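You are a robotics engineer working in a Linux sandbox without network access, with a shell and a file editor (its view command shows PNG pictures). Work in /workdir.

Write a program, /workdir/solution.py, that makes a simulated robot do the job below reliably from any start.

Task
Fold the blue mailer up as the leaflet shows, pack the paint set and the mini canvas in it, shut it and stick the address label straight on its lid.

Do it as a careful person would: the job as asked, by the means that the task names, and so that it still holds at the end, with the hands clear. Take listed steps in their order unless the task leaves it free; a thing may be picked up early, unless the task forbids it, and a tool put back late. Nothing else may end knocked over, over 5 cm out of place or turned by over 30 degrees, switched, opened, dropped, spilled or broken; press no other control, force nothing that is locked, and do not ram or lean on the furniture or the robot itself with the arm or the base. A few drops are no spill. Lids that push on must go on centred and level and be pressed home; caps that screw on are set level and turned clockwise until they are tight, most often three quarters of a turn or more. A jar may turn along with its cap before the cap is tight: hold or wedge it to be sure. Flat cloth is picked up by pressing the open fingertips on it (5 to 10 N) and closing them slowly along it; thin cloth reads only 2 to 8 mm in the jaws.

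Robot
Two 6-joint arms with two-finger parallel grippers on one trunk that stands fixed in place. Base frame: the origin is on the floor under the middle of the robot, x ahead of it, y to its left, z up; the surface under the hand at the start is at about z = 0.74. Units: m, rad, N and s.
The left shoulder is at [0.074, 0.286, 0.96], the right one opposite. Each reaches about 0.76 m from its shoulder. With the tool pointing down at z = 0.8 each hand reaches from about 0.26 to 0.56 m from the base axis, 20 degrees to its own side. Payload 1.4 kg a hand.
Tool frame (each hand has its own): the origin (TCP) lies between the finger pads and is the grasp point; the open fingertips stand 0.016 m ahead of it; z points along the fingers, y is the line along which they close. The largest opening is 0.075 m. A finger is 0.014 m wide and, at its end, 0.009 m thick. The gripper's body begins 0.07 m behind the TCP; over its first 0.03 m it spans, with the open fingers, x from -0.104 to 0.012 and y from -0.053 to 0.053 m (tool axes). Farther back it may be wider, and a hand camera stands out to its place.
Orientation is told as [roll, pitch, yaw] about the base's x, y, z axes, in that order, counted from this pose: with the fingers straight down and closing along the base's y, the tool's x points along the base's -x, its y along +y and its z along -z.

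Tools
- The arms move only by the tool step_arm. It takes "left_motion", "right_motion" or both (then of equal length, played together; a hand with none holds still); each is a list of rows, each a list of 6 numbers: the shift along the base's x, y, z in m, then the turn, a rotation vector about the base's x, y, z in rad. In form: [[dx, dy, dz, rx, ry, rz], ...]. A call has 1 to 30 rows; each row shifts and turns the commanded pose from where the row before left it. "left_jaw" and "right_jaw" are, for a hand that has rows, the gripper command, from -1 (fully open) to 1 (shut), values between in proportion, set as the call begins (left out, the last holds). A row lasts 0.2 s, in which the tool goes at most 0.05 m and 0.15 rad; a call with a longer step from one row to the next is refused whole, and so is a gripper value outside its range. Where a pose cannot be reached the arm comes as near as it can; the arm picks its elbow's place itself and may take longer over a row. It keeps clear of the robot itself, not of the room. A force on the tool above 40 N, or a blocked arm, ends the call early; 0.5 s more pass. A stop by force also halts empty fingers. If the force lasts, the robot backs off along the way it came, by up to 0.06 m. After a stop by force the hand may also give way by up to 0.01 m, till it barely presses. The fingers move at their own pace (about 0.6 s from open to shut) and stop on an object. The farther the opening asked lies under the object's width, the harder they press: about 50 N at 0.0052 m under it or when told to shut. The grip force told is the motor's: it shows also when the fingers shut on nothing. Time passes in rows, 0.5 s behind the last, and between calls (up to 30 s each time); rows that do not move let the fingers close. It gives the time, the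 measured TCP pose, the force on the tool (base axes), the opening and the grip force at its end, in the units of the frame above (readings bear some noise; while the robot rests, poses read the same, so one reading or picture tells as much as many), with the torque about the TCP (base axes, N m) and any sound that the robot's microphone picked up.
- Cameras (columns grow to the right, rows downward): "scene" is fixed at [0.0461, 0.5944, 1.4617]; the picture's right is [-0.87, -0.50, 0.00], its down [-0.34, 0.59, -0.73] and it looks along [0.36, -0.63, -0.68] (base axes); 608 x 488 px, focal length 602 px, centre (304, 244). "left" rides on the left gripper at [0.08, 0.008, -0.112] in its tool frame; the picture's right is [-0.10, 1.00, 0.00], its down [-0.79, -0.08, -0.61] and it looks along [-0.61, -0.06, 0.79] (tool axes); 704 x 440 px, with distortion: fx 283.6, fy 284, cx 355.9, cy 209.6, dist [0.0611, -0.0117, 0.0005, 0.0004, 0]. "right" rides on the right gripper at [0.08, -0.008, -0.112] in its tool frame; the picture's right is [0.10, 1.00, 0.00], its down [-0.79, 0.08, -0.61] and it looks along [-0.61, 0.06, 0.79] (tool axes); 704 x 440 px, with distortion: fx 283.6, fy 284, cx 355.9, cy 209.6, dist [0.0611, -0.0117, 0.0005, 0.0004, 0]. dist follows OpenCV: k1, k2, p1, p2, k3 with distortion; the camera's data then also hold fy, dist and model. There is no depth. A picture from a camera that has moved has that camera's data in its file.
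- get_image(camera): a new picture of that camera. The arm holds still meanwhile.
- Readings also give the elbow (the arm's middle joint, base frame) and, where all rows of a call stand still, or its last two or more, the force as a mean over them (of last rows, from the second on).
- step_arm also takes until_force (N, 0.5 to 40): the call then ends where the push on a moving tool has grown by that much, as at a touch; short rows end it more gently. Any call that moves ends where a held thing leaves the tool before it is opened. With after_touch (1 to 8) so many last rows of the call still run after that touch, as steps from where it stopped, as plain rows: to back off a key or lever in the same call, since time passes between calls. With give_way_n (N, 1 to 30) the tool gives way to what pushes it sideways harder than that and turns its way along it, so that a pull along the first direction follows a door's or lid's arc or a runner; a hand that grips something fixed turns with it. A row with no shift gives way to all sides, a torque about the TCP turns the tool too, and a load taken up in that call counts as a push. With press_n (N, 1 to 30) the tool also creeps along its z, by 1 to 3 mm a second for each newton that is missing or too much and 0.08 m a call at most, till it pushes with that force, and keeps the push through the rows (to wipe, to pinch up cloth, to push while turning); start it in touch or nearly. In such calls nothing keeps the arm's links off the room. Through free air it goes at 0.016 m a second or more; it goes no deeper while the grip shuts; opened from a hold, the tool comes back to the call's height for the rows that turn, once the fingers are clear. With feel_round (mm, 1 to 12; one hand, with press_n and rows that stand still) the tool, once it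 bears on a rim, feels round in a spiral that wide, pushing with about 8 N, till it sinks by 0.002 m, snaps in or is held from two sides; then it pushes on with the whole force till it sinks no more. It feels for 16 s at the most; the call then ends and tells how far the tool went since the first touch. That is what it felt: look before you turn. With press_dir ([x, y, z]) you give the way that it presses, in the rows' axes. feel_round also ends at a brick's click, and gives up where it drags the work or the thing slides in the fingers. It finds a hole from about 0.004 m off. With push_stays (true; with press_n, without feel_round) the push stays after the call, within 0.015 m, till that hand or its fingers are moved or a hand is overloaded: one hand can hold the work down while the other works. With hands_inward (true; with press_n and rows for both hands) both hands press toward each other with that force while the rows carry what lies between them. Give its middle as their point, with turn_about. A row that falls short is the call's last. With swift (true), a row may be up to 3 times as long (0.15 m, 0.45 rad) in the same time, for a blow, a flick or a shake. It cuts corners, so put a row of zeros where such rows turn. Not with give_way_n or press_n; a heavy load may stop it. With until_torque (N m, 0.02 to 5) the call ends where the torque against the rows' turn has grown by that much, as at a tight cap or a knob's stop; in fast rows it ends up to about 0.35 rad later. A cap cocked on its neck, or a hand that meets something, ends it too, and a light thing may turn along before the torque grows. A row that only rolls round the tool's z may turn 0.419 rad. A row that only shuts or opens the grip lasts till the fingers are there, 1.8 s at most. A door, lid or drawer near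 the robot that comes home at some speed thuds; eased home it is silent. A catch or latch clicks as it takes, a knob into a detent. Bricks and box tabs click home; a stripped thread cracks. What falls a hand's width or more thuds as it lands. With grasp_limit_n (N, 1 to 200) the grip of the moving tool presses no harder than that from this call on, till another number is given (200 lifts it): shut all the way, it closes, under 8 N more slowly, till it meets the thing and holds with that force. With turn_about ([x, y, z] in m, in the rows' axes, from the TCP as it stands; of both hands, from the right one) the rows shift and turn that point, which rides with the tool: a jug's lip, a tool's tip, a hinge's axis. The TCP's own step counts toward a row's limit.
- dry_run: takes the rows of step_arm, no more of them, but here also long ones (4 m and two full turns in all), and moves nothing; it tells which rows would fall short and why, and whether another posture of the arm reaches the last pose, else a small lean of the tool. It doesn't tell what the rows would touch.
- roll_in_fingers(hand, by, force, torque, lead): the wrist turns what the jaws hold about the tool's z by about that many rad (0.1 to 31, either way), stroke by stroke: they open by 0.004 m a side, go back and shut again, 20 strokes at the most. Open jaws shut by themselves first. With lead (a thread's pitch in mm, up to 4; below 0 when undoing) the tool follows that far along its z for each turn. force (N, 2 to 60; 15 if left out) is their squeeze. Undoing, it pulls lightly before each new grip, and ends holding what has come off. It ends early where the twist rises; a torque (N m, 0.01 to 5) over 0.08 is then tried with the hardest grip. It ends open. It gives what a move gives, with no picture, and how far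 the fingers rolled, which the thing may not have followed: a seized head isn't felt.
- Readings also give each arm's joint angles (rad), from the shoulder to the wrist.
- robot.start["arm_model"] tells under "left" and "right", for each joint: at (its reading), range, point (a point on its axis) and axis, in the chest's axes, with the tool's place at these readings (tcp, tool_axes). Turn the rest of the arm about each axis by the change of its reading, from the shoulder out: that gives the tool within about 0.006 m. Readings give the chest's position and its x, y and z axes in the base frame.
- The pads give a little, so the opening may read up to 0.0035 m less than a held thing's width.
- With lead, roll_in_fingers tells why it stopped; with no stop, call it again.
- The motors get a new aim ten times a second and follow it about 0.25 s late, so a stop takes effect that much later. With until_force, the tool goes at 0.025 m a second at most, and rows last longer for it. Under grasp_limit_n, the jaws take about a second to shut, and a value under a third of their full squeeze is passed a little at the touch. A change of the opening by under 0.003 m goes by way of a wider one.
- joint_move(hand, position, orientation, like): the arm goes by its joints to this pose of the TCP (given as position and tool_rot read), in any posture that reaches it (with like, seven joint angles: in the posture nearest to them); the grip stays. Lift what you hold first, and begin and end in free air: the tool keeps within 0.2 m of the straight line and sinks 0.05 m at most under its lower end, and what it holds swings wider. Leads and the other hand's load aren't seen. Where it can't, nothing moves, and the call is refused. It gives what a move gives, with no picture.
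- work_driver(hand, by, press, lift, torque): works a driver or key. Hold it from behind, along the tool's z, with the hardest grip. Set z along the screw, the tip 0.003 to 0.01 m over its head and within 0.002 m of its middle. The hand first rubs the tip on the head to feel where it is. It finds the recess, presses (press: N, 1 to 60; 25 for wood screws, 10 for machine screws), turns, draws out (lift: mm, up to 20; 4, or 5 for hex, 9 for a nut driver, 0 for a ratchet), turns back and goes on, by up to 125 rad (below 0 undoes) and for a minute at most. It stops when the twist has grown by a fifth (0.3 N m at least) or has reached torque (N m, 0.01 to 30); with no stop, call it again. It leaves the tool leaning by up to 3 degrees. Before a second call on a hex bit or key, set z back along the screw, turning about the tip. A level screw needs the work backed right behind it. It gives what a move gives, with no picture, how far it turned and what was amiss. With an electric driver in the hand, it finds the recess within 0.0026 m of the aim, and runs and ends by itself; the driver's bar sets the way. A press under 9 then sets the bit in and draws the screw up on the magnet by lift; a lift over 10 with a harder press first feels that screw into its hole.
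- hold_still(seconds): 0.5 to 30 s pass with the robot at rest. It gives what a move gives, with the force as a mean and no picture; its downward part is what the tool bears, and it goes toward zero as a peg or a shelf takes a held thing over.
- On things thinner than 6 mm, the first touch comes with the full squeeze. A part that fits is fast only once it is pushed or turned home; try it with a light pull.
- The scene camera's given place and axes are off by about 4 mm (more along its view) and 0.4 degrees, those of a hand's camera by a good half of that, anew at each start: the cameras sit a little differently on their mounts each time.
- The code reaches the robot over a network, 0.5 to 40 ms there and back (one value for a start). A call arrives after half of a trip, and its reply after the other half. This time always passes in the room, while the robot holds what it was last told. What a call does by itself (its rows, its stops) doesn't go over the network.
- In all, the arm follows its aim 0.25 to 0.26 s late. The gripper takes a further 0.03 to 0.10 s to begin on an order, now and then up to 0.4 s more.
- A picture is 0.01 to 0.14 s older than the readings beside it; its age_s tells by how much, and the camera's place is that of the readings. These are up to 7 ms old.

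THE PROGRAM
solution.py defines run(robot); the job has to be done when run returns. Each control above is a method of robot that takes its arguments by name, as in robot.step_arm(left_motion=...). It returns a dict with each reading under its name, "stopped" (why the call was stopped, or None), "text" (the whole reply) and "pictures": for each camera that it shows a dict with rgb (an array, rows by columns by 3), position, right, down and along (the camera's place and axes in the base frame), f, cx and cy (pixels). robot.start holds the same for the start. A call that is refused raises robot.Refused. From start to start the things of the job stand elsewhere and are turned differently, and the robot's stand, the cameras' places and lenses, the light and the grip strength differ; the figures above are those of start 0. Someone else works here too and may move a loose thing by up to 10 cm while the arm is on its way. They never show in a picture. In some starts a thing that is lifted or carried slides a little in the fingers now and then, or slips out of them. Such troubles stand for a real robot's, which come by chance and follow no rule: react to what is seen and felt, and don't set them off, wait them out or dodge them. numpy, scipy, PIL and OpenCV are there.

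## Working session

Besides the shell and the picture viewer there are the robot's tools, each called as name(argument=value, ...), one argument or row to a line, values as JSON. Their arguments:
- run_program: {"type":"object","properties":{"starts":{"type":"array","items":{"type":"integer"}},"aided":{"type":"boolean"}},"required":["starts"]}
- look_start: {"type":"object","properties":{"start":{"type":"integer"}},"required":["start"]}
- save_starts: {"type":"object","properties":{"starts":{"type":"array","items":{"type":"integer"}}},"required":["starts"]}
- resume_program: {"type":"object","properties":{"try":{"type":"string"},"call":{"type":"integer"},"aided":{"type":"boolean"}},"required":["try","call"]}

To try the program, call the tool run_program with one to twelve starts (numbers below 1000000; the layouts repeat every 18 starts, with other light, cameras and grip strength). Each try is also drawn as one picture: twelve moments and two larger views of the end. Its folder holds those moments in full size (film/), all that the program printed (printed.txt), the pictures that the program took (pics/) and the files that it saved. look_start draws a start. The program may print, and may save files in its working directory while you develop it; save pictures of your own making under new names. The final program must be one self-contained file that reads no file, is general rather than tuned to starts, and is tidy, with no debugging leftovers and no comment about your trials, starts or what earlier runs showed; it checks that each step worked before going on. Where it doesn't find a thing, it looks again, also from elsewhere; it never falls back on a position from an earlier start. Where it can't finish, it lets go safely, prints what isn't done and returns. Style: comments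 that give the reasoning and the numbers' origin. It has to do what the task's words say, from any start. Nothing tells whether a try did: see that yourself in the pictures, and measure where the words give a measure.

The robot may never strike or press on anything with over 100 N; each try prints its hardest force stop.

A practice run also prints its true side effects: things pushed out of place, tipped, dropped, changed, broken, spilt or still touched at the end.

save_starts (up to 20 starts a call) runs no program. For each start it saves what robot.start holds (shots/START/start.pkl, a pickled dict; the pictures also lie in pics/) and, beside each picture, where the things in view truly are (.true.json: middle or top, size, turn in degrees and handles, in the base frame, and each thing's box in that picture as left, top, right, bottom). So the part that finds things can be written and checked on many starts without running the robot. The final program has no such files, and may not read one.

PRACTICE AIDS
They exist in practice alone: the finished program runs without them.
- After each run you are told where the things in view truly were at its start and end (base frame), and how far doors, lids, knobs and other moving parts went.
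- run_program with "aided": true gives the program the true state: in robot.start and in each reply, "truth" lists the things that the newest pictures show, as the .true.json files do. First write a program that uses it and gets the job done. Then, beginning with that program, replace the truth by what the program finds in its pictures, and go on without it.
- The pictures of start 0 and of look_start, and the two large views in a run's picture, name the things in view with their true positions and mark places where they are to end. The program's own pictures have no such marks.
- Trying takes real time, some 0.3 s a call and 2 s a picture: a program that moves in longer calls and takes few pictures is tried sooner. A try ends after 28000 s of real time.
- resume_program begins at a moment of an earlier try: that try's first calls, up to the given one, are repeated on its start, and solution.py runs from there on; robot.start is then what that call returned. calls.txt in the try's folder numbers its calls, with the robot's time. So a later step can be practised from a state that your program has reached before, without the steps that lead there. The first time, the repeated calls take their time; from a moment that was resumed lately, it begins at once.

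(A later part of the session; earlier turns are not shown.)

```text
truly, parts that move: blue mailer left front ear turns from 90 (shut) to 0 (open) degrees: -0 at the start, -71.1 to 142.5 on the way, 89.4 at the end; blue mailer left outer wall turns from 90 (shut) to 0 (open) degrees: -0 at the start, -0.2 to 90.4 on the way, 89.5 at the end; blue mailer left wall top turns from 90 (shut) to 0 (open) degrees: -0 at the start, -0.2 to 95.4 on the way, 93.7 at the end; blue mailer front wall turns from 90 (shut) to 0 (open) degrees: 0 at the start, 0 to 158.9 on the way, 86 at the end; blue mailer left inner wall turns from 90 (shut) to 0 (open) degrees: -0 at the start, -0 to 110.6 on the way, 85.6 at the end; blue mailer left back ear turns from 90 (shut) to 0 (open) degrees: 0 at the start, -78.8 to 91.1 on the way, 89.4 at the end; blue mailer back wall turns from 90 (shut) to 0 (open) degrees: -0 at the start, -0.2 to 162.9 on the way, 91.3 at the end; blue mailer right back ear turns from 90 (shut) to 0 (open) degrees: 0 at the start, -78.8 to 143.9 on the way, 89.4 at the end

start 43: the program ran to its end; ended at 935 s after 640 calls; force stops 2, the hardest at 40 N; side effects: none; picture: runs/083_start43/film.png
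truly, at the start (base frame, m): blue mailer middle [0.362, -0.031, 0.741], turned -110.0 degrees; paint set middle [0.493, -0.265, 0.75], turned 102.0 degrees; blue mailer inside top [0.366, -0.032, 0.743], turned -110.0 degrees; mini canvas middle [0.409, -0.436, 0.748], turned 106.0 degrees; address label middle [0.53, 0.19, 0.815], turned -84.0 degrees; blue mailer right inner wall middle [0.298, -0.202, 0.741], turned to -0.0 degrees (shut 90.0, open 0.0); blue mailer right wall top middle [0.309, -0.172, 0.741], turned to -0.0 degrees (shut 90.0, open 0.0); blue mailer right outer wall middle [0.321, -0.141, 0.741], turned to -0.0 degrees (shut 90.0, open 0.0); blue mailer right back ear middle [0.397, -0.157, 0.741], turned to 0.0 degrees (shut 90.0, open 0.0); blue mailer left front ear middle [0.327, 0.096, 0.741], turned to -0.0 degrees (shut 90.0, open 0.0); blue mailer front wall middle [0.289, -0.004, 0.741], turned to 0.0 degrees (shut 90.0, open 0.0); blue mailer right front ear middle [0.253, -0.104, 0.741], turned to -0.0 degrees (shut 90.0, open 0.0); blue mailer right lid wing middle [0.473, -0.177, 0.741], turned to -0.0 degrees (shut 90.0, open 0.0); blue mailer left outer wall middle [0.403, 0.08, 0.741], turned to -0.0 degrees (shut 90.0, open 0.0); blue mailer left wall top middle [0.414, 0.111, 0.741], turned to 0.0 degrees (shut 90.0, open 0.0); blue mailer left inner wall middle [0.425, 0.141, 0.741], turned to 0.0 degrees (shut 90.0, open 0.0)
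truly, at the end (base frame, m): blue mailer middle [0.272, -0.366, 0.741], turned 88.0 degrees; paint set middle [0.519, -0.487, 0.749], turned 90.0 degrees; blue mailer inside top [0.268, -0.366, 0.743], turned 88.0 degrees; mini canvas middle [0.441, -0.404, 0.748], turned -150.0 degrees; address label middle [0.481, 0.173, 0.74], turned -62.0 degrees; blue mailer front wall middle [0.321, -0.368, 0.771], turned to 88.2 degrees (shut 90.0, open 0.0); easel cheek middle [0.381, -0.558, 0.827], turned -90.0 degrees; blue mailer left inner wall middle [0.268, -0.464, 0.803], turned to 64.8 degrees (shut 90.0, open 0.0); blue mailer right front ear middle [0.303, -0.28, 0.77], turned to 84.1 degrees (shut 90.0, open 0.0); blue mailer left outer wall middle [0.268, -0.473, 0.764], turned to 50.4 degrees (shut 90.0, open 0.0); easel cheek middle [0.381, -0.6, 0.827], turned -90.0 degrees; easel parts holder middle [0.38, -0.6, 0.749], turned -90.0 degrees; blue mailer right back ear middle [0.248, -0.279, 0.769], turned to 86.4 degrees (shut 90.0, open 0.0); blue mailer left lid wing middle [0.202, -0.439, 0.848], turned to 95.5 degrees (shut 90.0, open 0.0); blue mailer right outer wall middle [0.275, -0.248, 0.742], turned to 0.2 degrees (shut 90.0, open 0.0); blue mailer lid middle [0.19, -0.363, 0.833], turned to -49.7 degrees (shut 90.0, open 0.0)
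truly, parts that move: blue mailer right inner wall turns from 90 (shut) to 0 (open) degrees: -0 at the start, -0.4 to 79.3 on the way, 39.6 at the end; blue mailer right wall top turns from 90 (shut) to 0 (open) degrees: -0 at the start, -0.1 to 68.9 on the way, 32.6 at the end; blue mailer right outer wall turns from 90 (shut) to 0 (open) degrees: -0 at the start, -0.2 to 0.7 on the way, 0.2 at the end; blue mailer right back ear turns from 90 (shut) to 0 (open) degrees: 0 at the start, -78.3 to 147 on the way, 86.4 at the end; blue mailer left front ear turns from 90 (shut) to 0 (open) degrees: -0 at the start, -73.3 to 146.5 on the way, 86.7 at the end; blue mailer front wall turns from 90 (shut) to 0 (open) degrees: 0 at the start, 0 to 159.4 on the way, 88.2 at the end; blue mailer right front ear turns from 90 (shut) to 0 (open) degrees: -0 at the start, -73.3 to 146.7 on the way, 84.1 at the end; blue mailer right lid wing turns from 90 (shut) to 0 (open) degrees: -0 at the start, -0.1 to 161.3 on the way, 88.2 at the end
EXC

start 44: the program ran to its end; ended at 878 s after 597 calls; force stops 3, the hardest at 40 N; side effects: post mailer lid is still touched; picture: runs/083_start44/film.png
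truly, at the start (base frame, m): blue mailer middle [0.346, 0.087, 0.741], turned -81.0 degrees; paint set middle [0.423, -0.217, 0.749], turned -72.0 degrees; blue mailer inside top [0.35, 0.087, 0.743], turned -81.0 degrees; mini canvas middle [0.323, -0.234, 0.748], turned -78.0 degrees; address label middle [0.511, 0.295, 0.815], turned -74.0 degrees; blue mailer right inner wall middle [0.374, -0.094, 0.741], turned to -0.0 degrees (shut 90.0, open 0.0); blue mailer right wall top middle [0.369, -0.062, 0.741], turned to -0.0 degrees (shut 90.0, open 0.0); blue mailer right front ear middle [0.286, -0.03, 0.741], turned to -0.0 degrees (shut 90.0, open 0.0); blue mailer right outer wall middle [0.364, -0.03, 0.741], turned to -0.0 degrees (shut 90.0, open 0.0); blue mailer right back ear middle [0.438, -0.006, 0.741], turned to 0.0 degrees (shut 90.0, open 0.0); blue mailer left front ear middle [0.253, 0.179, 0.741], turned to -0.0 degrees (shut 90.0, open 0.0); blue mailer left outer wall middle [0.327, 0.203, 0.741], turned to -0.0 degrees (shut 90.0, open 0.0); blue mailer front wall middle [0.268, 0.074, 0.741], turned to 0.0 degrees (shut 90.0, open 0.0); blue mailer left wall top middle [0.322, 0.236, 0.741], turned to -0.0 degrees (shut 90.0, open 0.0); blue mailer left inner wall middle [0.317, 0.267, 0.741], turned to -0.0 degrees (shut 90.0, open 0.0); blue mailer left back ear middle [0.405, 0.204, 0.741], turned to 0.0 degrees (shut 90.0, open 0.0)
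truly, at the end (base frame, m): blue mailer middle [0.267, 0.169, 0.742], turned 90.0 degrees; paint set middle [0.568, -0.446, 0.749], turned -60.0 degrees; blue mailer inside top [0.263, 0.169, 0.744], turned 90.0 degrees; mini canvas middle [0.323, -0.234, 0.748], turned -78.0 degrees; address label middle [0.511, 0.295, 0.815], turned -74.0 degrees; easel parts holder middle [0.38, -0.45, 0.749], turned -90.0 degrees; cross bar middle [0.38, -0.492, 0.764], turned 0.0 degrees; leaflet middle [0.748, -0.565, 0.873], turned -90.0 degrees; blue mailer right lid wing middle [0.198, 0.246, 0.851], turned to 88.2 degrees (shut 90.0, open 0.0); blue mailer right inner wall middle [0.267, 0.331, 0.773], turned to 40.2 degrees (shut 90.0, open 0.0); blue mailer right wall top middle [0.266, 0.319, 0.744], turned to 31.1 degrees (shut 90.0, open 0.0); blue mailer right back ear middle [0.238, 0.255, 0.772], turned to 85.9 degrees (shut 90.0, open 0.0); blue mailer right front ear middle [0.296, 0.255, 0.771], turned to 85.8 degrees (shut 90.0, open 0.0); blue mailer right outer wall middle [0.266, 0.287, 0.743], turned to -0.2 degrees (shut 90.0, open 0.0); easel foot middle [0.375, -0.635, 0.752], turned -90.0 degrees; blue mailer tuck flap middle [0.138, 0.168, 0.892], turned to 20.2 degrees (shut 90.0, open 0.0)
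truly, parts that move: blue mailer right inner wall turns from 90 (shut) to 0 (open) degrees: -0 at the start, -0 to 74.2 on the way, 40.2 at the end; blue mailer right wall top turns from 90 (shut) to 0 (open) degrees: -0 at the start, -0 to 65.6 on the way, 31.1 at the end; blue mailer right front ear turns from 90 (shut) to 0 (open) degrees: -0 at the start, -76.8 to 146.8 on the way, 85.8 at the end; blue mailer right outer wall turns from 90 (shut) to 0 (open) degrees: -0 at the start, -10.5 to 1.3 on the way, -0.2 at the end; blue mailer right back ear turns from 90 (shut) to 0 (open) degrees: 0 at the start, -78.3 to 86.7 on the way, 85.9 at the end; blue mailer left front ear turns from 90 (shut) to 0 (open) degrees: -0 at the start, -76.8 to 145.5 on the way, 88.7 at the end; blue mailer left outer wall turns from 90 (shut) to 0 (open) degrees: -0 at the start, -0.3 to 90.4 on the way, 89.8 at the end; blue mailer front wall turns from 90 (shut) to 0 (open) degrees: 0 at the start, 0 to 160.5 on the way, 88.4 at the end
EXC

start 46: the program ran to its end; ended at 1027 s after 740 calls; force stops 3, the hardest at 50 N; side effects: none; picture: runs/083_start46/film.png
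truly, at the start (base frame, m): blue mailer middle [0.41, -0.138, 0.742], turned -11.0 degrees; paint set middle [0.496, -0.4, 0.749], turned 36.0 degrees; blue mailer inside top [0.411, -0.134, 0.743], turned -11.0 degrees; mini canvas middle [0.255, -0.41, 0.748], turned 147.0 degrees; address label middle [0.353, 0.245, 0.815], turned -90.0 degrees; blue mailer front wall middle [0.395, -0.215, 0.742], turned to -0.0 degrees (shut 90.0, open 0.0); blue mailer left back ear middle [0.32, -0.042, 0.742], turned to -0.0 degrees (shut 90.0, open 0.0); blue mailer left lid wing middle [0.343, 0.033, 0.742], turned to -0.0 degrees (shut 90.0, open 0.0); blue mailer left front ear middle [0.291, -0.193, 0.742], turned to -0.0 degrees (shut 90.0, open 0.0); blue mailer left wall top middle [0.262, -0.109, 0.742], turned to -0.0 degrees (shut 90.0, open 0.0); blue mailer left inner wall middle [0.23, -0.103, 0.742], turned to -0.0 degrees (shut 90.0, open 0.0); blue mailer left outer wall middle [0.294, -0.116, 0.742], turned to -0.0 degrees (shut 90.0, open 0.0); blue mailer right front ear middle [0.499, -0.234, 0.742], turned to -0.0 degrees (shut 90.0, open 0.0); blue mailer lid middle [0.44, 0.014, 0.742], turned to -0.0 degrees (shut 90.0, open 0.0); blue mailer back wall middle [0.425, -0.061, 0.742], turned to -0.0 degrees (shut 90.0, open 0.0); easel cheek middle [0.331, -0.558, 0.827], turned -90.0 degrees
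truly, at the end (base frame, m): blue mailer middle [0.377, -0.059, 0.741], turned 86.0 degrees; paint set middle [0.496, -0.4, 0.749], turned 36.0 degrees; blue mailer inside top [0.373, -0.058, 0.743], turned 86.0 degrees; mini canvas middle [0.255, -0.41, 0.748], turned 147.0 degrees; address label middle [0.353, 0.245, 0.815], turned -90.0 degrees; blue mailer left wall top middle [0.37, -0.144, 0.8], turned to 92.3 degrees (shut 90.0, open 0.0); blue mailer left lid wing middle [0.289, -0.13, 0.843], turned to 88.3 degrees (shut 90.0, open 0.0); blue mailer left inner wall middle [0.371, -0.14, 0.772], turned to 87.0 degrees (shut 90.0, open 0.0); blue mailer left outer wall middle [0.37, -0.147, 0.771], turned to 89.5 degrees (shut 90.0, open 0.0); blue mailer left back ear middle [0.341, -0.141, 0.771], turned to 89.4 degrees (shut 90.0, open 0.0); blue mailer left front ear middle [0.4, -0.146, 0.771], turned to 89.4 degrees (shut 90.0, open 0.0); blue mailer lid middle [0.284, -0.052, 0.825], turned to -55.5 degrees (shut 90.0, open 0.0); blue mailer back wall middle [0.326, -0.055, 0.771], turned to 86.5 degrees (shut 90.0, open 0.0); blue mailer front wall middle [0.427, -0.062, 0.771], turned to 87.0 degrees (shut 90.0, open 0.0); blue mailer tuck flap middle [0.227, -0.047, 0.869], turned to 20.2 degrees (shut 90.0, open 0.0); blue mailer right lid wing middle [0.301, 0.025, 0.843], turned to 87.9 degrees (shut 90.0, open 0.0)
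truly, parts that move: blue mailer front wall turns from 90 (shut) to 0 (open) degrees: -0 at the start, -0 to 155.7 on the way, 87 at the end; blue mailer left back ear turns from 90 (shut) to 0 (open) degrees: -0 at the start, -77.8 to 89.5 on the way, 89.4 at the end; blue mailer left lid wing turns from 90 (shut) to 0 (open) degrees: -0 at the start, -0 to 162 on the way, 88.3 at the end; blue mailer left front ear turns from 90 (shut) to 0 (open) degrees: -0 at the start, -60.9 to 142.7 on the way, 89.4 at the end; blue mailer left wall top turns from 90 (shut) to 0 (open) degrees: -0 at the start, -0 to 94.9 on the way, 92.3 at the end; blue mailer left inner wall turns from 90 (shut) to 0 (open) degrees: -0 at the start, -0 to 109.5 on the way, 87 at the end; blue mailer left outer wall turns from 90 (shut) to 0 (open) degrees: -0 at the start, -0.3 to 90 on the way, 89.5 at the end; blue mailer right front ear turns from 90 (shut) to 0 (open) degrees: -0 at the start, -60.9 to 142.7 on the way, 89.4 at the end
EXC

start 47: the program ran to its end; ended at 1186 s after 830 calls; force stops 4, the hardest at 48 N; side effects: post mailer left side is still touched; post mailer left inner is still touched; picture: runs/083_start47/film.png
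truly, at the start (base frame, m): blue mailer middle [0.225, -0.173, 0.741], turned -91.0 degrees; paint set middle [0.339, -0.382, 0.749], turned -135.0 degrees; blue mailer inside top [0.229, -0.174, 0.743], turned -91.0 degrees; mini canvas middle [0.452, -0.282, 0.75], turned 59.0 degrees; address label middle [0.352, 0.23, 0.815], turned -88.0 degrees; blue mailer left back ear middle [0.303, -0.068, 0.741], turned to 0.0 degrees (shut 90.0, open 0.0); blue mailer left wall top middle [0.227, -0.023, 0.741], turned to -0.0 degrees (shut 90.0, open 0.0); blue mailer left outer wall middle [0.226, -0.055, 0.741], turned to -0.0 degrees (shut 90.0, open 0.0); blue mailer left inner wall middle [0.227, 0.009, 0.741], turned to -0.0 degrees (shut 90.0, open 0.0); blue mailer right inner wall middle [0.223, -0.356, 0.741], turned to -0.0 degrees (shut 90.0, open 0.0); blue mailer right wall top middle [0.223, -0.324, 0.741], turned to -0.0 degrees (shut 90.0, open 0.0); easel cheek middle [0.281, -0.558, 0.827], turned -90.0 degrees; blue mailer right outer wall middle [0.224, -0.291, 0.741], turned to 0.0 degrees (shut 90.0, open 0.0); blue mailer right back ear middle [0.301, -0.281, 0.741], turned to 0.0 degrees (shut 90.0, open 0.0); blue mailer left lid wing middle [0.381, -0.077, 0.741], turned to 0.0 degrees (shut 90.0, open 0.0); blue mailer left front ear middle [0.149, -0.066, 0.741], turned to -0.0 degrees (shut 90.0, open 0.0)
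truly, at the end (base frame, m): blue mailer middle [0.38, 0.006, 0.769], turned 90.0 degrees; paint set middle [0.525, -0.337, 0.749], turned -146.0 degrees; blue mailer inside top [0.376, 0.006, 0.769], turned 90.0 degrees; mini canvas middle [0.526, -0.434, 0.748], turned 60.0 degrees; address label middle [0.352, 0.23, 0.815], turned -88.0 degrees; blue mailer left inner wall middle [0.365, -0.057, 0.834], turned to 86.7 degrees (shut 90.0, open 0.0); blue mailer left wall top middle [0.364, -0.085, 0.844], turned to 33.8 degrees (shut 90.0, open 0.0); blue mailer left outer wall middle [0.372, -0.084, 0.813], turned to 75.2 degrees (shut 90.0, open 0.0); blue mailer left back ear middle [0.343, -0.075, 0.804], turned to 86.8 degrees (shut 90.0, open 0.0); blue mailer left front ear middle [0.399, -0.073, 0.817], turned to 88.2 degrees (shut 90.0, open 0.0); blue mailer left lid wing middle [0.267, -0.059, 0.85], turned to 87.4 degrees (shut 90.0, open 0.0); blue mailer back wall middle [0.323, 0.009, 0.784], turned to 84.7 degrees (shut 90.0, open 0.0); blue mailer front wall middle [0.42, 0.013, 0.81], turned to 90.1 degrees (shut 90.0, open 0.0); blue mailer lid middle [0.265, 0.015, 0.816], turned to -62.5 degrees (shut 90.0, open 0.0); blue mailer right inner wall middle [0.373, 0.091, 0.784], turned to 84.6 degrees (shut 90.0, open 0.0); blue mailer right wall top middle [0.365, 0.1, 0.811], turned to 94.7 degrees (shut 90.0, open 0.0)
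truly, parts that move: blue mailer left back ear turns from 90 (shut) to 0 (open) degrees: 0 at the start, -78.8 to 146.8 on the way, 86.8 at the end; blue mailer left wall top turns from 90 (shut) to 0 (open) degrees: -0 at the start, -0 to 80.9 on the way, 33.8 at the end; blue mailer left outer wall turns from 90 (shut) to 0 (open) degrees: -0 at the start, -4.2 to 90.5 on the way, 75.2 at the end; blue mailer left inner wall turns from 90 (shut) to 0 (open) degrees: -0 at the start, -0.7 to 121.5 on the way, 86.7 at the end; blue mailer right inner wall turns from 90 (shut) to 0 (open) degrees: -0 at the start, -0.3 to 110.5 on the way, 84.6 at the end; blue mailer right wall top turns from 90 (shut) to 0 (open) degrees: -0 at the start, -0.1 to 95.5 on the way, 94.7 at the end; blue mailer right outer wall turns from 90 (shut) to 0 (open) degrees: 0 at the start, -0.8 to 90 on the way, 89.5 at the end; blue mailer right back ear turns from 90 (shut) to 0 (open) degrees: 0 at the start, -78.8 to 146.2 on the way, 89.4 at the end
EXC

start 49: the program did not end by itself; ended at 873 s after 593 calls; force stops 0; side effects: post mailer flap is still touched; post mailer right back ear is still touched; post mailer right side is still touched; post mailer right roll is still touched; post mailer right inner is still touched; picture: runs/083_start49/film.png
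truly, at the start (base frame, m): blue mailer middle [0.44, 0.053, 0.742], turned -135.0 degrees; paint set middle [0.34, -0.204, 0.749], turned -138.0 degrees; blue mailer inside top [0.442, 0.05, 0.743], turned -135.0 degrees; mini canvas middle [0.392, -0.323, 0.748], turned -79.0 degrees; address label middle [0.313, 0.354, 0.815], turned -83.0 degrees; blue mailer front wall middle [0.384, 0.108, 0.742], turned to -0.0 degrees (shut 90.0, open 0.0); blue mailer right front ear middle [0.31, 0.032, 0.742], turned to -0.0 degrees (shut 90.0, open 0.0); blue mailer right outer wall middle [0.356, -0.031, 0.742], turned to -0.0 degrees (shut 90.0, open 0.0); blue mailer right wall top middle [0.333, -0.054, 0.742], turned to -0.0 degrees (shut 90.0, open 0.0); blue mailer left front ear middle [0.46, 0.182, 0.742], turned to -0.0 degrees (shut 90.0, open 0.0); blue mailer right inner wall middle [0.31, -0.077, 0.742], turned to -0.0 degrees (shut 90.0, open 0.0); blue mailer left outer wall middle [0.523, 0.136, 0.742], turned to -0.0 degrees (shut 90.0, open 0.0); blue mailer right back ear middle [0.419, -0.077, 0.742], turned to -0.0 degrees (shut 90.0, open 0.0); blue mailer back wall middle [0.495, -0.003, 0.742], turned to -0.0 degrees (shut 90.0, open 0.0); label feeder middle [0.361, 0.36, 0.777], turned -83.0 degrees; blue mailer left wall top middle [0.546, 0.16, 0.742], turned to -0.0 degrees (shut 90.0, open 0.0)
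truly, at the end (base frame, m): blue mailer middle [0.271, 0.38, 0.882], turned 93.0 degrees; paint set middle [0.34, -0.204, 0.749], turned -138.0 degrees; blue mailer inside top [0.267, 0.379, 0.883], turned 93.0 degrees; mini canvas middle [0.392, -0.323, 0.748], turned -79.0 degrees; address label middle [0.313, 0.354, 0.815], turned -83.0 degrees; blue mailer right back ear middle [0.239, 0.415, 0.968], turned to 79.3 degrees (shut 90.0, open 0.0); blue mailer right outer wall middle [0.267, 0.442, 0.978], turned to 31.8 degrees (shut 90.0, open 0.0); blue mailer right inner wall middle [0.267, 0.42, 1.005], turned to 112.8 degrees (shut 90.0, open 0.0); blue mailer right wall top middle [0.266, 0.447, 1.011], turned to 3.6 degrees (shut 90.0, open 0.0); blue mailer right front ear middle [0.296, 0.416, 0.966], turned to 86.8 degrees (shut 90.0, open 0.0); blue mailer right lid wing middle [0.189, 0.349, 1.004], turned to 94.8 degrees (shut 90.0, open 0.0); blue mailer back wall middle [0.221, 0.356, 0.9], turned to 87.4 degrees (shut 90.0, open 0.0); blue mailer front wall middle [0.321, 0.359, 0.902], turned to 89.0 degrees (shut 90.0, open 0.0); blue mailer lid middle [0.18, 0.313, 0.935], turned to -55.1 degrees (shut 90.0, open 0.0); blue mailer tuck flap middle [0.126, 0.276, 0.965], turned to 22.5 degrees (shut 90.0, open 0.0); blue mailer left inner wall middle [0.274, 0.304, 0.84], turned to 88.1 degrees (shut 90.0, open 0.0)
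truly, parts that move: blue mailer front wall turns from 90 (shut) to 0 (open) degrees: -0 at the start, -0 to 159.9 on the way, 89 at the end; blue mailer right front ear turns from 90 (shut) to 0 (open) degrees: -0 at the start, -74.9 to 146.3 on the way, 86.8 at the end; blue mailer right outer wall turns from 90 (shut) to 0 (open) degrees: -0 at the start, -0.5 to 90.5 on the way, 31.8 at the end; blue mailer right wall top turns from 90 (shut) to 0 (open) degrees: -0 at the start, -0 to 59.5 on the way, 3.6 at the end; blue mailer left front ear turns from 90 (shut) to 0 (open) degrees: -0 at the start, -74.9 to 145.3 on the way, 89.4 at the end; blue mailer right inner wall turns from 90 (shut) to 0 (open) degrees: -0 at the start, -0.3 to 123.5 on the way, 112.8 at the end; blue mailer left outer wall turns from 90 (shut) to 0 (open) degrees: -0 at the start, -0.3 to 90.3 on the way, 89.5 at the end; blue mailer right back ear turns from 90 (shut) to 0 (open) degrees: -0 at the start, -78.8 to 145.7 on the way, 79.3 at the end

start 52: the program ran to its end; ended at 999 s after 687 calls; force stops 3, the hardest at 40 N; side effects: none; picture: runs/083_start52/film.png
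truly, at the start (base frame, m): blue mailer middle [0.376, 0.03, 0.742], turned -41.0 degrees; paint set middle [0.457, -0.311, 0.749], turned 2.0 degrees; blue mailer inside top [0.379, 0.033, 0.743], turned -41.0 degrees; mini canvas middle [0.296, -0.157, 0.748], turned -93.0 degrees; address label middle [0.376, 0.307, 0.815], turned -63.0 degrees; blue mailer left outer wall middle [0.287, 0.107, 0.742], turned to -0.1 degrees (shut 90.0, open 0.0); blue mailer left wall top middle [0.262, 0.129, 0.742], turned to -0.0 degrees (shut 90.0, open 0.0); blue mailer left front ear middle [0.246, 0.041, 0.742], turned to -0.0 degrees (shut 90.0, open 0.0); blue mailer left inner wall middle [0.238, 0.15, 0.742], turned to -0.0 degrees (shut 90.0, open 0.0); blue mailer right front ear middle [0.406, -0.098, 0.742], turned to -0.0 degrees (shut 90.0, open 0.0); blue mailer left back ear middle [0.346, 0.158, 0.742], turned to 0.0 degrees (shut 90.0, open 0.0); blue mailer front wall middle [0.325, -0.029, 0.742], turned to -0.0 degrees (shut 90.0, open 0.0); blue mailer back wall middle [0.428, 0.09, 0.742], turned to -0.1 degrees (shut 90.0, open 0.0); blue mailer left lid wing middle [0.404, 0.212, 0.742], turned to -0.0 degrees (shut 90.0, open 0.0); blue mailer right outer wall middle [0.466, -0.047, 0.742], turned to -0.0 degrees (shut 90.0, open 0.0); blue mailer right wall top middle [0.491, -0.069, 0.742], turned to -0.0 degrees (shut 90.0, open 0.0)
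truly, at the end (base frame, m): blue mailer middle [0.445, -0.113, 0.741], turned 101.0 degrees; paint set middle [0.565, -0.477, 0.749], turned 90.0 degrees; blue mailer inside top [0.441, -0.114, 0.743], turned 101.0 degrees; mini canvas middle [0.288, -0.163, 0.748], turned -85.0 degrees; address label middle [0.376, 0.307, 0.815], turned -63.0 degrees; easel cheek middle [0.381, -0.458, 0.827], turned -90.0 degrees; easel cheek middle [0.381, -0.5, 0.827], turned -90.0 degrees; easel parts holder middle [0.38, -0.5, 0.749], turned -90.0 degrees; cross bar middle [0.38, -0.542, 0.764], turned 0.0 degrees; leaflet middle [0.748, -0.615, 0.873], turned -90.0 degrees; label feeder middle [0.419, 0.328, 0.777], turned -63.0 degrees; easel foot middle [0.375, -0.685, 0.752], turned -90.0 degrees; blue mailer left wall top middle [0.462, -0.197, 0.8], turned to 94.1 degrees (shut 90.0, open 0.0); blue mailer left front ear middle [0.489, -0.191, 0.77], turned to 89.4 degrees (shut 90.0, open 0.0); blue mailer left inner wall middle [0.461, -0.193, 0.771], turned to 85.2 degrees (shut 90.0, open 0.0); blue mailer left back ear middle [0.433, -0.202, 0.77], turned to 89.4 degrees (shut 90.0, open 0.0)
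truly, parts that move: blue mailer left outer wall turns from 90 (shut) to 0 (open) degrees: -0.1 at the start, -0.2 to 90.4 on the way, 89.5 at the end; blue mailer left wall top turns from 90 (shut) to 0 (open) degrees: -0 at the start, -0.1 to 95 on the way, 94.1 at the end; blue mailer left front ear turns from 90 (shut) to 0 (open) degrees: -0 at the start, -75.3 to 143.1 on the way, 89.4 at the end; blue mailer left inner wall turns from 90 (shut) to 0 (open) degrees: -0 at the start, -0.3 to 100.9 on the way, 85.2 at the end; blue mailer right front ear turns from 90 (shut) to 0 (open) degrees: -0 at the start, -75.3 to 142.2 on the way, 82.4 at the end; blue mailer left back ear turns from 90 (shut) to 0 (open) degrees: 0 at the start, -78.6 to 147 on the way, 89.4 at the end; blue mailer front wall turns from 90 (shut) to 0 (open) degrees: -0 at the start, -0 to 160 on the way, 88.8 at the end; blue mailer back wall turns from 90 (shut) to 0 (open) degrees: -0.1 at the start, -0.4 to 162.5 on the way, 87.7 at the end
EXC
```

```bash
cd /workdir; cat t7all.txt; W=120 ./f '^!!|mark [b-j]' | tr '\n' ' ' | sed 's/## /\n/g; s/== mark //g'
```

```text
t7all.sh: line 1:  8533 Killed                     timeout 1560 python3 t7.py 073_start12 074_start4 074_start8 074_start10 074_start14 074_start15 081_start31 081_start34 081_start35 > /tmp/b.txt 2>&1

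start2 . . fe. fe. B. be. be Ac Ap !! there is no room to roll a side wall over time 42
start5 Ac . . fe. fe. B. be. be Ap !! there is no room to roll a side wall over time 51
start11 Ac Ap . . fe. fe. B. be. be !! there is no room to roll a side wall over time 40
start12 Ap . . fe. fe. B. be. be Ac !! there is no room to roll a side wall over time 41
start4 . . . fe. fe. B. be. be Ac Ap !! there is no room to roll a side wall over time 57
start8 . . fe.. fe. B. be. be Ap Ac !! there is no room to roll a side wall over time 127

083_start36 !! the right hand finds no free way b 442 c 524 !! left hand out of reach, approached as far as the arm can: row 2 (row 2: the arm would meet the robot's body; short by !! left hand out of reach, approached as far as the arm can: row 2 (row 2: the arm would meet the robot's body; short by d 605 !! stopped in row 5 (left hand):  at 41 N (the readings are from after the stop); the commanded pose is now the measured !! the left hand can't reach [0.46 0.03 0.84] !! the left hand can't reach [ 0.4 -0.03 0.86] <run_path>.Trouble: it didn't work to roll a side wall over 
083_start38 b 354 c 427 d 473 <run_path>.Trouble: there is no room to roll a side wall over 
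083_start39 
083_start40 
083_start41 b 397 c 478 d 524 f 632 g 656 h 683 <run_path>.Trouble: there is no room to shut the lid 
083_start42 b 365 c 438 d 484 !! stopped in row 5 (right hand):  at 45 N (the readings are from after the stop); the commanded pose is now the measure f 624 g 639 !! the paint set has been moved !! the canvas has been moved h 678 !! stopped in row 2 (left hand):  at 40 N (the readings are from after the stop); the commanded pose is now the measured !! left hand out of reach, approached as far as the arm can: row 4 (row 4: the arm would meet the other arm; short by 0. i 736 
083_start43 b 426 c 509 d 555 !! the canvas isn't in the hand <run_path>.Trouble: there is no room to roll a side wall over 
083_start44 b 370 c 458 d 505 <run_path>.Trouble: there is no room to roll a side wall over 
083_start46 b 371 c 444 d 490 !! stopped in row 1 (left hand):  at 40 N (the readings are from after the stop); the commanded pose is now the measured !! the left hand can't reach [ 0.33 -0.01 0.86] !! stopped in row 5 (right hand):  at 42 N (the readings are from after the stop); the commanded pose is now the measure !! stopped in row 5 (right hand):  at 50 N (the readings are from after the stop); the commanded pose is now the measure <run_path>.Trouble: it didn't work to roll a side wall over 
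083_start47 b 407 !! the jaws missed the ear c 499 d 545 !! stopped in row 5 (right hand):  at 48 N (the readings are from after the stop); the commanded pose is now the measure <run_path>.Trouble: it didn't work to roll a side wall over 
083_start49 b 356 c 437 d 483 
083_start52 b 396 c 467 d 513 <run_path>.Trouble: there is no room to roll a side wall over 
```

```bash
cd /workdir; cat > g <<'EOF'
#!/bin/bash
# g NNN FROM starts...: log from a mark on
n=$1; m=$2; shift; shift
for s in "$@"; do echo "=== $s"; sed -n "/mark $m /,/${TO:-Traceback}/p" runs/${n}_start$s/out.txt | sed -E 's/np.float64//g; s/(\.[0-9]{3})[0-9]{5,}/\1/g; s/  */ /g; s/the force on the tool passed its limit//; s/\(the readings are.*//; s/heard: //; s/\(\(\(/(/; s/(-?[0-9]{2,3})\.0( |$)/\1\2/g' | grep -v "^ t \|^ stop \|^Trace" | cut -c1-${W:-150}; done
EOF
chmod +x g; TO='mark f' ./g 083 d 36 38 41 42 43 44
```

```text
=== 36
== mark d 605
station [0.32 0.12] 90 [22.76 20.55] 33.146
 look [0.324, 0.118] 91 
-- roll a side wall over left (26, 1, 0) (('floor', -28, 15), (160, 27), 120)
 look riw=39 [0.324, 0.119] 91 
 clamp [83. 26.6 31.6] [-1. -2. 4.] 8.5 30 rbe=90 rfe=90 riw=112 row=90 rwt=68 [0.325, 0.115] 91 
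!! stopped in row 5 (left hand):  at 41 N 
 look riw=85 rwt=94 [0.321, 0.118] 91 click
station [0.45 0. ] 83 [25.48 20.05] 37.632
 look [0.459, -0.002] 83 
-- roll a side wall over left (26, 1, 0) ('outer', -1), -118, 0), (0, 0), 90)
 clamp [84.4 26.5 31.5] [2. 5. 2.] 8.9 29 [0.459, -0.003] 83 
 drag [84.6 29.1 26.1] [ 1. 1. 26.] 8.9 30 [0.459, -0.003] 83 
 clamp [84.3 26.4 29.6] [ 0. 1. -0.] 8.8 32 riw=87 [0.461, -0.002] 83 
 drag [84.6 28. 24.3] [-0. -3. 23.] 8.7 31 [0.461, -0.002] 83 1 
 clamp [84.8 27.8 29.7] [-1. -5. -0.] 8.8 32 rwt=92 [0.461, -0.001] 83 
 drag [85. 28.4 24.4] [ 0. -3. 24.] 8.8 32 [0.462, -0.001] 83 
 look [0.461, -0.015] 82 
 pressed [86. 16.2 59.8] [-1. -5. 18.] 0.1 39 [0.461, -0.015] 82 
 look [0.461, -0.015] 82 
-- roll a side wall over right (26, -1, 0) (('floor', 28, -5), (-20, 27), 0)
 look low=30 [0.461, -0.015] 83 
 clamp [-80.7 26.4 33.3] [ 1. -2. 5.] 13.8 32 lbe=90 lfe=90 liw=93 low=90 lwt=76 [0.461, -0.013] 83 
 drag [-82.2 30. 25.2] [-1. -2. 26.] 9.3 22 liw=88 lwt=92 [0.461, -0.01] 83 1 click
 look liw=86 lwt=94 [0.462, -0.011] 83 
 pressed [-86.3 16.2 60.3] [ 2. -3. 20.] 0.0 38 [0.462, -0.011] 83 1 
 look [0.462, -0.011] 83 
station [ 0.45 -0.04] 75 [25.49] 27.414
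 look l=-55 [0.461, -0.044] 75 
-- roll a side wall over left (26, 1, 0) (-15, (0, 0), 45)
 clamp [83.3 25.7 31.3] [1. 3. 0.] 8.9 30 [0.463, -0.046] 75 
 drag [83.6 27.2 25. ] [-1. -5. 22.] 8.9 30 [0.463, -0.045] 76 1 
 clamp [84.5 27.7 29.1] [-1. -3. -0.] 8.4 33 riw=89 [0.463, -0.043] 75 
 drag [84.2 28.4 23.8] [-1. -5. 21.] 8.4 33 [0.463, -0.043] 75 
 clamp [84.6 25.7 28.2] [-0. -1. -1.] 9.0 32 rwt=90 [0.463, -0.043] 75 
 drag [84.4 26.8 23.1] [ 0. 0. 19.] 9.0 33 [0.463, -0.043] 75 
 look [0.46, -0.055] 75 
!! the left hand can't reach [0.46 0.03 0.84]
 look [0.46, -0.055] 75 
station [ 0.42 -0.07] 75 [25.44] 27.414
 look [0.43, -0.073] 75 
-- roll a side wall over left (26, 1, 0) (-15, (0, 0), 45)
 clamp [85.3 25.8 31.8] [3. 7. 1.] 9.4 9 riw=91 [0.43, -0.072] 75 
 drag [84.2 27. 24.7] [-0. -3. 21.] 8.9 27 [0.43, -0.073] 75 
 clamp [84.5 25.4 29.3] [-1. -5. -0.] 9.0 16 [0.43, -0.072] 75 
 drag [84.6 26.7 22.7] [ 2. 2. 19.] 9.1 17 riw=87 rwt=94 [0.43, -0.072] 75 
 clamp [85.2 26.2 29. ] [ 0. 1. -0.] 8.9 32 [0.431, -0.072] 75 1 
 drag [84.7 27.6 23.7] [-1. -5. 22.] 8.9 32 [0.431, -0.072] 75 
 look rwt=92 [0.43, -0.076] 75 
 pressed [86.8 15.8 60. ] [-1. -4. 19.] 0.0 38 [0.43, -0.076] 75 1 
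 look [0.43, -0.076] 75 
station [ 0.39 -0.1 ] 75 [25.45] 27.828
 look [0.399, -0.105] 75 
-- roll a side wall over left (26, 1, 0) (-15, (0, 0), 45)
 clamp [84.4 26.8 31.9] [-2. -4. 2.] 9.0 31 [0.399, -0.105] 75 
 drag [84.9 29.9 25.9] [ 1. -2. 26.] 9.0 31 [0.4, -0.105] 75 1 
 clamp [85.7 26.2 29.2] [ 0. 1. -0.] 9.0 35 riw=90 [0.401, -0.103] 75 1 
 drag [85.7 27.2 23.3] [-0. -5. 21.] 9.0 35 [0.402, -0.103] 75 
 clamp [86.2 27.2 28.3] [-3. -6. -1.] 8.8 32 [0.402, -0.103] 75 
 drag [86.2 28.4 23.4] [ 2. 3. 21.] 8.8 32 [0.402, -0.103] 75 
 look rwt=89 [0.401, -0.119] 75 
 pressed [88. 17.1 59.9] [-1. -2. 21.] 0.0 27 rwt=91 [0.401, -0.119] 75 
!! the left hand can't reach [ 0.4 -0.03 0.86]
 look [0.401, -0.119] 75 
 File "solution.py", line 2430, in run
 try: main(rec)
 ~~~~^^^^^
 File "solution.py", line 2538, in main
 b.do([RollOver(s) for s in (1,-1)]); keep(b,'f')
 ~~~~^^^^^^^^^^^^^^^^^^^^^^^^^^^^^^^
 File "solution.py", line 1463, in do
 raise Trouble("it didn't work to " + step.name)
<run_path>.Trouble: it didn't work to roll a side wall over

=== 38
== mark d 473
-- roll a side wall over left (26, 1, 0) (('floor', -43, -20), (180, 27), 180)
 look fw=85 lwt=38 riw=38 [0.349, -0.086] 95 
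 clamp [81.7 26.6 32.3] [2. 2. 3.] 8.5 31 rbe=90 rfe=90 riw=110 row=90 rwt=70 [0.348, -0.091] 95 1 
 drag [84. 31. 25.3] [-1. -2. 29.] 8.6 31 [0.348, -0.091] 95 1 
 clamp [86.3 26.5 28.6] [-3. -3. 0.] 8.4 37 riw=112 rwt=68 [0.348, -0.084] 95 
 drag [85.8 27.7 20.1] [ 2. -2. 20.] 8.4 37 [0.349, -0.085] 95 
 clamp [85.5 26.5 29.4] [-2. -2. -1.] 8.2 38 riw=115 rwt=65 [0.349, -0.084] 95 1 
 drag [86.3 27.1 18.4] [ 2. 0. 17.] 8.2 38 [0.349, -0.084] 95 
 look rbe=87 rfe=85 riw=68 row=52 rwt=39 [0.347, -0.088] 96 
station [ 0.33 -0.04] 96 [ 25.64 -1000. ] 28.414
 look lwt=42 [0.333, -0.045] 96 
-- roll a side wall over left (26, 1, 0) ('outer', -1), -118, 0), (0, 0), 90)
 clamp [82.9 26.9 32.4] [3. 2. 2.] 8.0 36 bw=88 rbe=90 rfe=90 riw=116 row=90 rwt=63 [0.333, -0.047] 96 
 drag [86.6 30.9 24.9] [ 2. -0. 32.] 8.0 36 [0.333, -0.047] 96 1 
 clamp [85.4 26.9 29.2] [-1. -1. -2.] 8.4 34 [0.333, -0.043] 96 
 drag [85.8 27.5 20.6] [ 2. -1. 25.] 8.4 34 [0.333, -0.044] 96 
 clamp [85.6 26.1 30. ] [-0. -1. 0.] 8.3 39 [0.334, -0.044] 96 
 drag [86.1 27.1 18.4] [ 0. -3. 21.] 8.3 39 [0.334, -0.044] 96 
 look l=-54 rbe=87 rfe=85 riw=70 row=52 rwt=40 [0.332, -0.046] 97 
station [ 0.37 -0.05] 97 [ 25.31 -1000. ] 28
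 look [0.375, -0.046] 97 
-- roll a side wall over left (26, 1, 0) ('outer', -1), -118, 0), (0, 0), 90)
 clamp [83.9 25.9 31.4] [3. 4. 1.] 7.8 50 rbe=90 rfe=90 riw=118 row=90 rwt=61 [0.375, -0.048] 97 
 drag [87.2 28.8 24.3] [ 2. 2. 29.] 7.8 51 [0.375, -0.048] 97 
 clamp [84.8 26.1 29.4] [ 1. -0. 0.] 8.5 15 [0.376, -0.045] 96 
 drag [85.4 26.6 20.2] [ 1. -1. 20.] 8.6 14 [0.376, -0.046] 96 
 clamp [85.4 26. 29.2] [-2. -2. 0.] 8.2 28 [0.376, -0.045] 97 
 drag [85.8 26.9 18.6] [ 3. 0. 16.] 8.2 28 [0.377, -0.045] 97 
 look rbe=87 rfe=85 riw=71 row=52 rwt=38 [0.376, -0.049] 98 
station [ 0.42 -0.05] 98 [ 25. -1000.] 28
 look [0.42, -0.049] 98 
-- roll a side wall over left (26, 1, 0) ('outer', -1), -118, 0), (0, 0), 90)
 clamp [82.5 26.2 32.8] [0. 0. 3.] 8.5 19 fw=88 rbe=90 rfe=90 riw=123 row=90 rwt=55 [0.419, -0.052] 98 
 drag [84.3 30. 26.4] [ 1. -1. 27.] 8.5 20 riw=120 rwt=60 [0.419, -0.052] 98 1 
 clamp [85.5 25.7 30.3] [ 1. 1. -0.] 8.4 14 riw=121 rwt=58 [0.421, -0.048] 98 
 drag [85.6 26.8 20.5] [ 2. 0. 16.] 8.4 14 riw=120 rwt=60 [0.421, -0.048] 98 
 clamp [85.1 25.4 30. ] [-0. -1. -0.] 8.3 21 rwt=58 [0.422, -0.048] 98 
 drag [85.7 26.7 18.3] [ 1. 0. 14.] 8.3 20 [0.421, -0.048] 98 
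 look rbe=88 rfe=88 riw=95 row=82 rwt=34 [0.417, -0.027] 98 8 
station [ 0.4 -0.01] 105 [ 24.98 -1000. ] 26.732
 look [0.375, 0.392] -163 89 
 File "solution.py", line 2430, in run
 try: main(rec)
 ~~~~^^^^^
 File "solution.py", line 2538, in main
 b.do([RollOver(s) for s in (1,-1)]); keep(b,'f')
 ~~~~^^^^^^^^^^^^^^^^^^^^^^^^^^^^^^^
 File "solution.py", line 1464, in do
 step, (arm, way, holder, hold) = self.arrange(steps)
 ~~~~~~~~~~~~^^^^^^^
 File "solution.py", line 1444, in arrange
 raise Trouble("there is no room to " + steps[0].name)
<run_path>.Trouble: there is no room to roll a side wall over

=== 41
== mark d 524
station [0.4 0.04] -87 [21.16 21.14] 59.464
 look fw=87 rwt=36 [0.396, 0.035] -87 
-- roll a side wall over right (-26, -1, 16) (('floor', -43, -20), (180, 27), 200)
 look row=27 rwt=38 [0.397, 0.035] -87 
 clamp [ 82.4 -23.8 32.8] [ 1. -2. 5.] 9.1 9 rbe=90 rfe=90 riw=110 row=90 rwt=70 [0.397, 0.039] -86 
 drag [ 82. -23. 17.] [-0. -1. 16.] 9.1 10 riw=97 rwt=84 [0.398, 0.04] -86 click
 look [0.4, 0.037] -88 
 pressed [ 85. -12.1 62.1] [ 1. -0. 23.] 0.1 40 riw=86 rwt=93 [0.4, 0.037] -88 
 look [0.4, 0.037] -88 
-- roll a side wall over left (-26, 1, -16) (('floor', 28, -20), (0, 27), 0)
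 look low=29 lwt=38 [0.4, 0.038] -88 
 clamp [-81.4 -23.5 32.3] [-0. -1. 5.] 9.2 9 lbe=90 lfe=90 liw=109 low=90 lwt=71 l=-54 [0.401, 0.034] -88 1 
 drag [-82. -22.1 16.1] [-1. -1. 18.] 9.0 13 liw=96 lwt=85 [0.402, 0.034] -88 1 click
 look [0.401, 0.035] -88 
 pressed [-85.3 -12.1 61.9] [-1. 0. 23.] 0.0 41 liw=86 lwt=93 [0.401, 0.035] -88 
 look [0.401, 0.035] -88 
== mark f 632
=== 42
== mark d 484
station [ 0.35 -0.05] -53 [ 21.18 -1000. ] 53.071
 look [0.347, -0.044] -52 
-- roll a side wall over right (-8, -1, 25) (('floor', -43, -20), (180, 27), 180)
 look row=28 [0.348, -0.046] -53 
 clamp [83. -5.5 32.5] [-0. 3. 4.] 8.1 33 rbe=90 rfe=90 riw=110 row=90 rwt=70 [0.342, -0.044] -53 
!! stopped in row 5 (right hand):  at 45 N 
 look riw=100 rwt=79 [0.343, -0.044] -53 
station [ 0.4 -0.08] 105 [23.25 19.22] 58.293
 look [0.397, -0.065] 104 
-- roll a side wall over left (26, 1, 0) ('outer', -1), -118, 0), (0, 0), 90)
 clamp [84.9 25.8 32. ] [ 0. -0. 3.] 8.7 33 [0.397, -0.064] 104 
 drag [87.7 29.3 25. ] [ 2. -1. 28.] 8.7 33 [0.397, -0.064] 104 
 clamp [85.1 26.1 28.9] [-2. -2. -1.] 8.8 34 riw=103 [0.397, -0.064] 104 
 drag [85.7 27.3 24. ] [ 2. -0. 26.] 8.8 34 [0.398, -0.064] 104 
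 clamp [85.3 26.3 29.3] [-1. -0. -0.] 8.8 37 rwt=77 [0.398, -0.064] 104 
 drag [87. 28.2 23.5] [ 2. -0. 26.] 8.8 38 [0.398, -0.064] 104 
 look [0.398, -0.063] 104 
 pressed [87.2 14.6 59.8] [-2. -1. 20.] 0.2 42 riw=87 rwt=92 [0.398, -0.063] 104 1 click
 look [0.398, -0.063] 104 
-- roll a side wall over right (26, -1, 0) (('floor', 28, -20), (0, 27), 0)
 look [0.398, -0.063] 104 
 clamp [-83. 26.5 31.8] [0. 0. 4.] 8.9 14 lbe=90 lfe=90 liw=111 low=90 lwt=70 [0.397, -0.058] 104 
 drag [-83.3 30.2 23.1] [ 1. -1. 27.] 9.2 19 liw=86 lwt=95 [0.397, -0.058] 104 click
 look [0.397, -0.058] 104 
 pressed [-84.7 14.4 60.7] [ 1. -5. 20.] 0.0 38 [0.397, -0.059] 104 
 look [0.397, -0.059] 104 
== mark f 624
=== 43
== mark d 555
-- roll a side wall over right (26, -1, 0) (('floor', 28, 15), (20, 27), 60)
 look liw=37 low=30 lwt=39 [0.406, -0.012] 75 
 clamp [-80. 26.9 33.1] [-1. 0. 5.] 14.1 42 lbe=90 lfe=90 liw=90 low=90 lwt=78 [0.406, -0.01] 74 
 drag [-83.6 30.6 25.4] [-3. -1. 32.] 13 36 liw=96 lwt=74 [0.406, -0.01] 74 
 clamp [-85.1 26.1 29.1] [ 1. -1. -3.] 9.0 12 liw=110 lwt=70 [0.407, -0.013] 75 1 
 drag [-85.2 26.3 15.2] [ 0. -3. 12.] 9.1 12 [0.408, -0.013] 75 1 
 clamp [-85.6 25.3 29.2] [ 0. -1. -2.] 8.6 37 [0.408, -0.014] 75 1 
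 drag [-84.3 25.2 12.3] [-3. 1. 7.] 8.6 37 [0.409, -0.013] 75 
 look liw=80 low=83 lwt=52 [0.402, -0.033] 74 7 
station [ 0.4 -0.04] 89 [-1000. 25.27] 27.414
 look [0.281, -0.362] 89 8 
aside canvas [ 0.41 -0.43] right (-1, -24) [ 0.44 -0.4 ]
 find canvas [0.409, -0.436, 0.748] 106 0 True [ -71.75 -129.27 0. ]
 find canvas [0.413, -0.367, 0.748] 105 0 True [ -2.7 -132.07 0. ]
!! the canvas isn't in the hand
aside canvas [ 0.41 -0.36] right (1, 0) [ 0.44 -0.4 ]
 find canvas [0.413, -0.367, 0.748] 105 0 True [ -2.7 -132.07 0. ]
 find canvas [0.441, -0.404, 0.748] -150 0 True [ -39.2 -160.71 0. ]
 File "solution.py", line 2430, in run
 try: main(rec)
 ~~~~^^^^^
 File "solution.py", line 2538, in main
 b.do([RollOver(s) for s in (1,-1)]); keep(b,'f')
 ~~~~^^^^^^^^^^^^^^^^^^^^^^^^^^^^^^^
 File "solution.py", line 1464, in do
 step, (arm, way, holder, hold) = self.arrange(steps)
 ~~~~~~~~~~~~^^^^^^^
 File "solution.py", line 1444, in arrange
 raise Trouble("there is no room to " + steps[0].name)
<run_path>.Trouble: there is no room to roll a side wall over

=== 44
== mark d 505
station [0.32 0.14] 93 [-1000. 22.62] 27.732
 look [0.329, 0.141] 92 
-- roll a side wall over right (26, -1, 0) (('floor', 43, -20), (0, 27), -20)
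 look liw=38 low=29 [0.329, 0.141] 92 
 clamp [-80. 26.4 34.4] [-4. 3. 3.] 8.3 38 lbe=90 lfe=90 liw=111 low=90 lwt=70 [0.331, 0.147] 92 1 
 drag [-82.6 28.9 28.3] [-0. -2. 29.] 8.3 39 [0.331, 0.147] 92 1 
 clamp [-85.8 27.1 30.7] [-1. 0. -1.] 8.7 24 [0.332, 0.14] 92 1 
 drag [-85.3 26. 12.9] [-0. 0. 4.] 8.7 24 [0.333, 0.141] 92 1 
 clamp [-86.8 26.5 28.5] [ 4. -3. -0.] 8.6 30 [0.331, 0.139] 92 1 
 drag [-85.6 26.5 13.5] [-3. 2. 6.] 8.6 30 [0.332, 0.14] 92 
 look liw=79 low=84 lwt=54 [0.333, 0.117] 91 8 
station [0.32 0.11] 99 [-1000. 25.79] 26.414
 look [0.29, -0.36] 89 8 
station [ 0.34 -0.03] 134 [-1000. 22.91] 252.792
 look liw=108 llw=93 low=90 lwt=71 l=-45 [0.261, 0.17] 91 3 
aside paint set [ 0.41 -0.21] right (-1, -24) [ 0.56 -0.44]
 find paint set [0.423, -0.217, 0.749] -72 0 True [-389.77 -155.22 0. ]
 find paint set [0.568, -0.446, 0.749] -60 0 True [-621.26 -296.2 0. ]
 File "solution.py", line 2430, in run
 try: main(rec)
 ~~~~^^^^^
 File "solution.py", line 2538, in main
 b.do([RollOver(s) for s in (1,-1)]); keep(b,'f')
 ~~~~^^^^^^^^^^^^^^^^^^^^^^^^^^^^^^^
 File "solution.py", line 1464, in do
 step, (arm, way, holder, hold) = self.arrange(steps)
 ~~~~~~~~~~~~^^^^^^^
 File "solution.py", line 1444, in arrange
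 raise Trouble("there is no room to " + steps[0].name)
<run_path>.Trouble: there is no room to roll a side wall over
```

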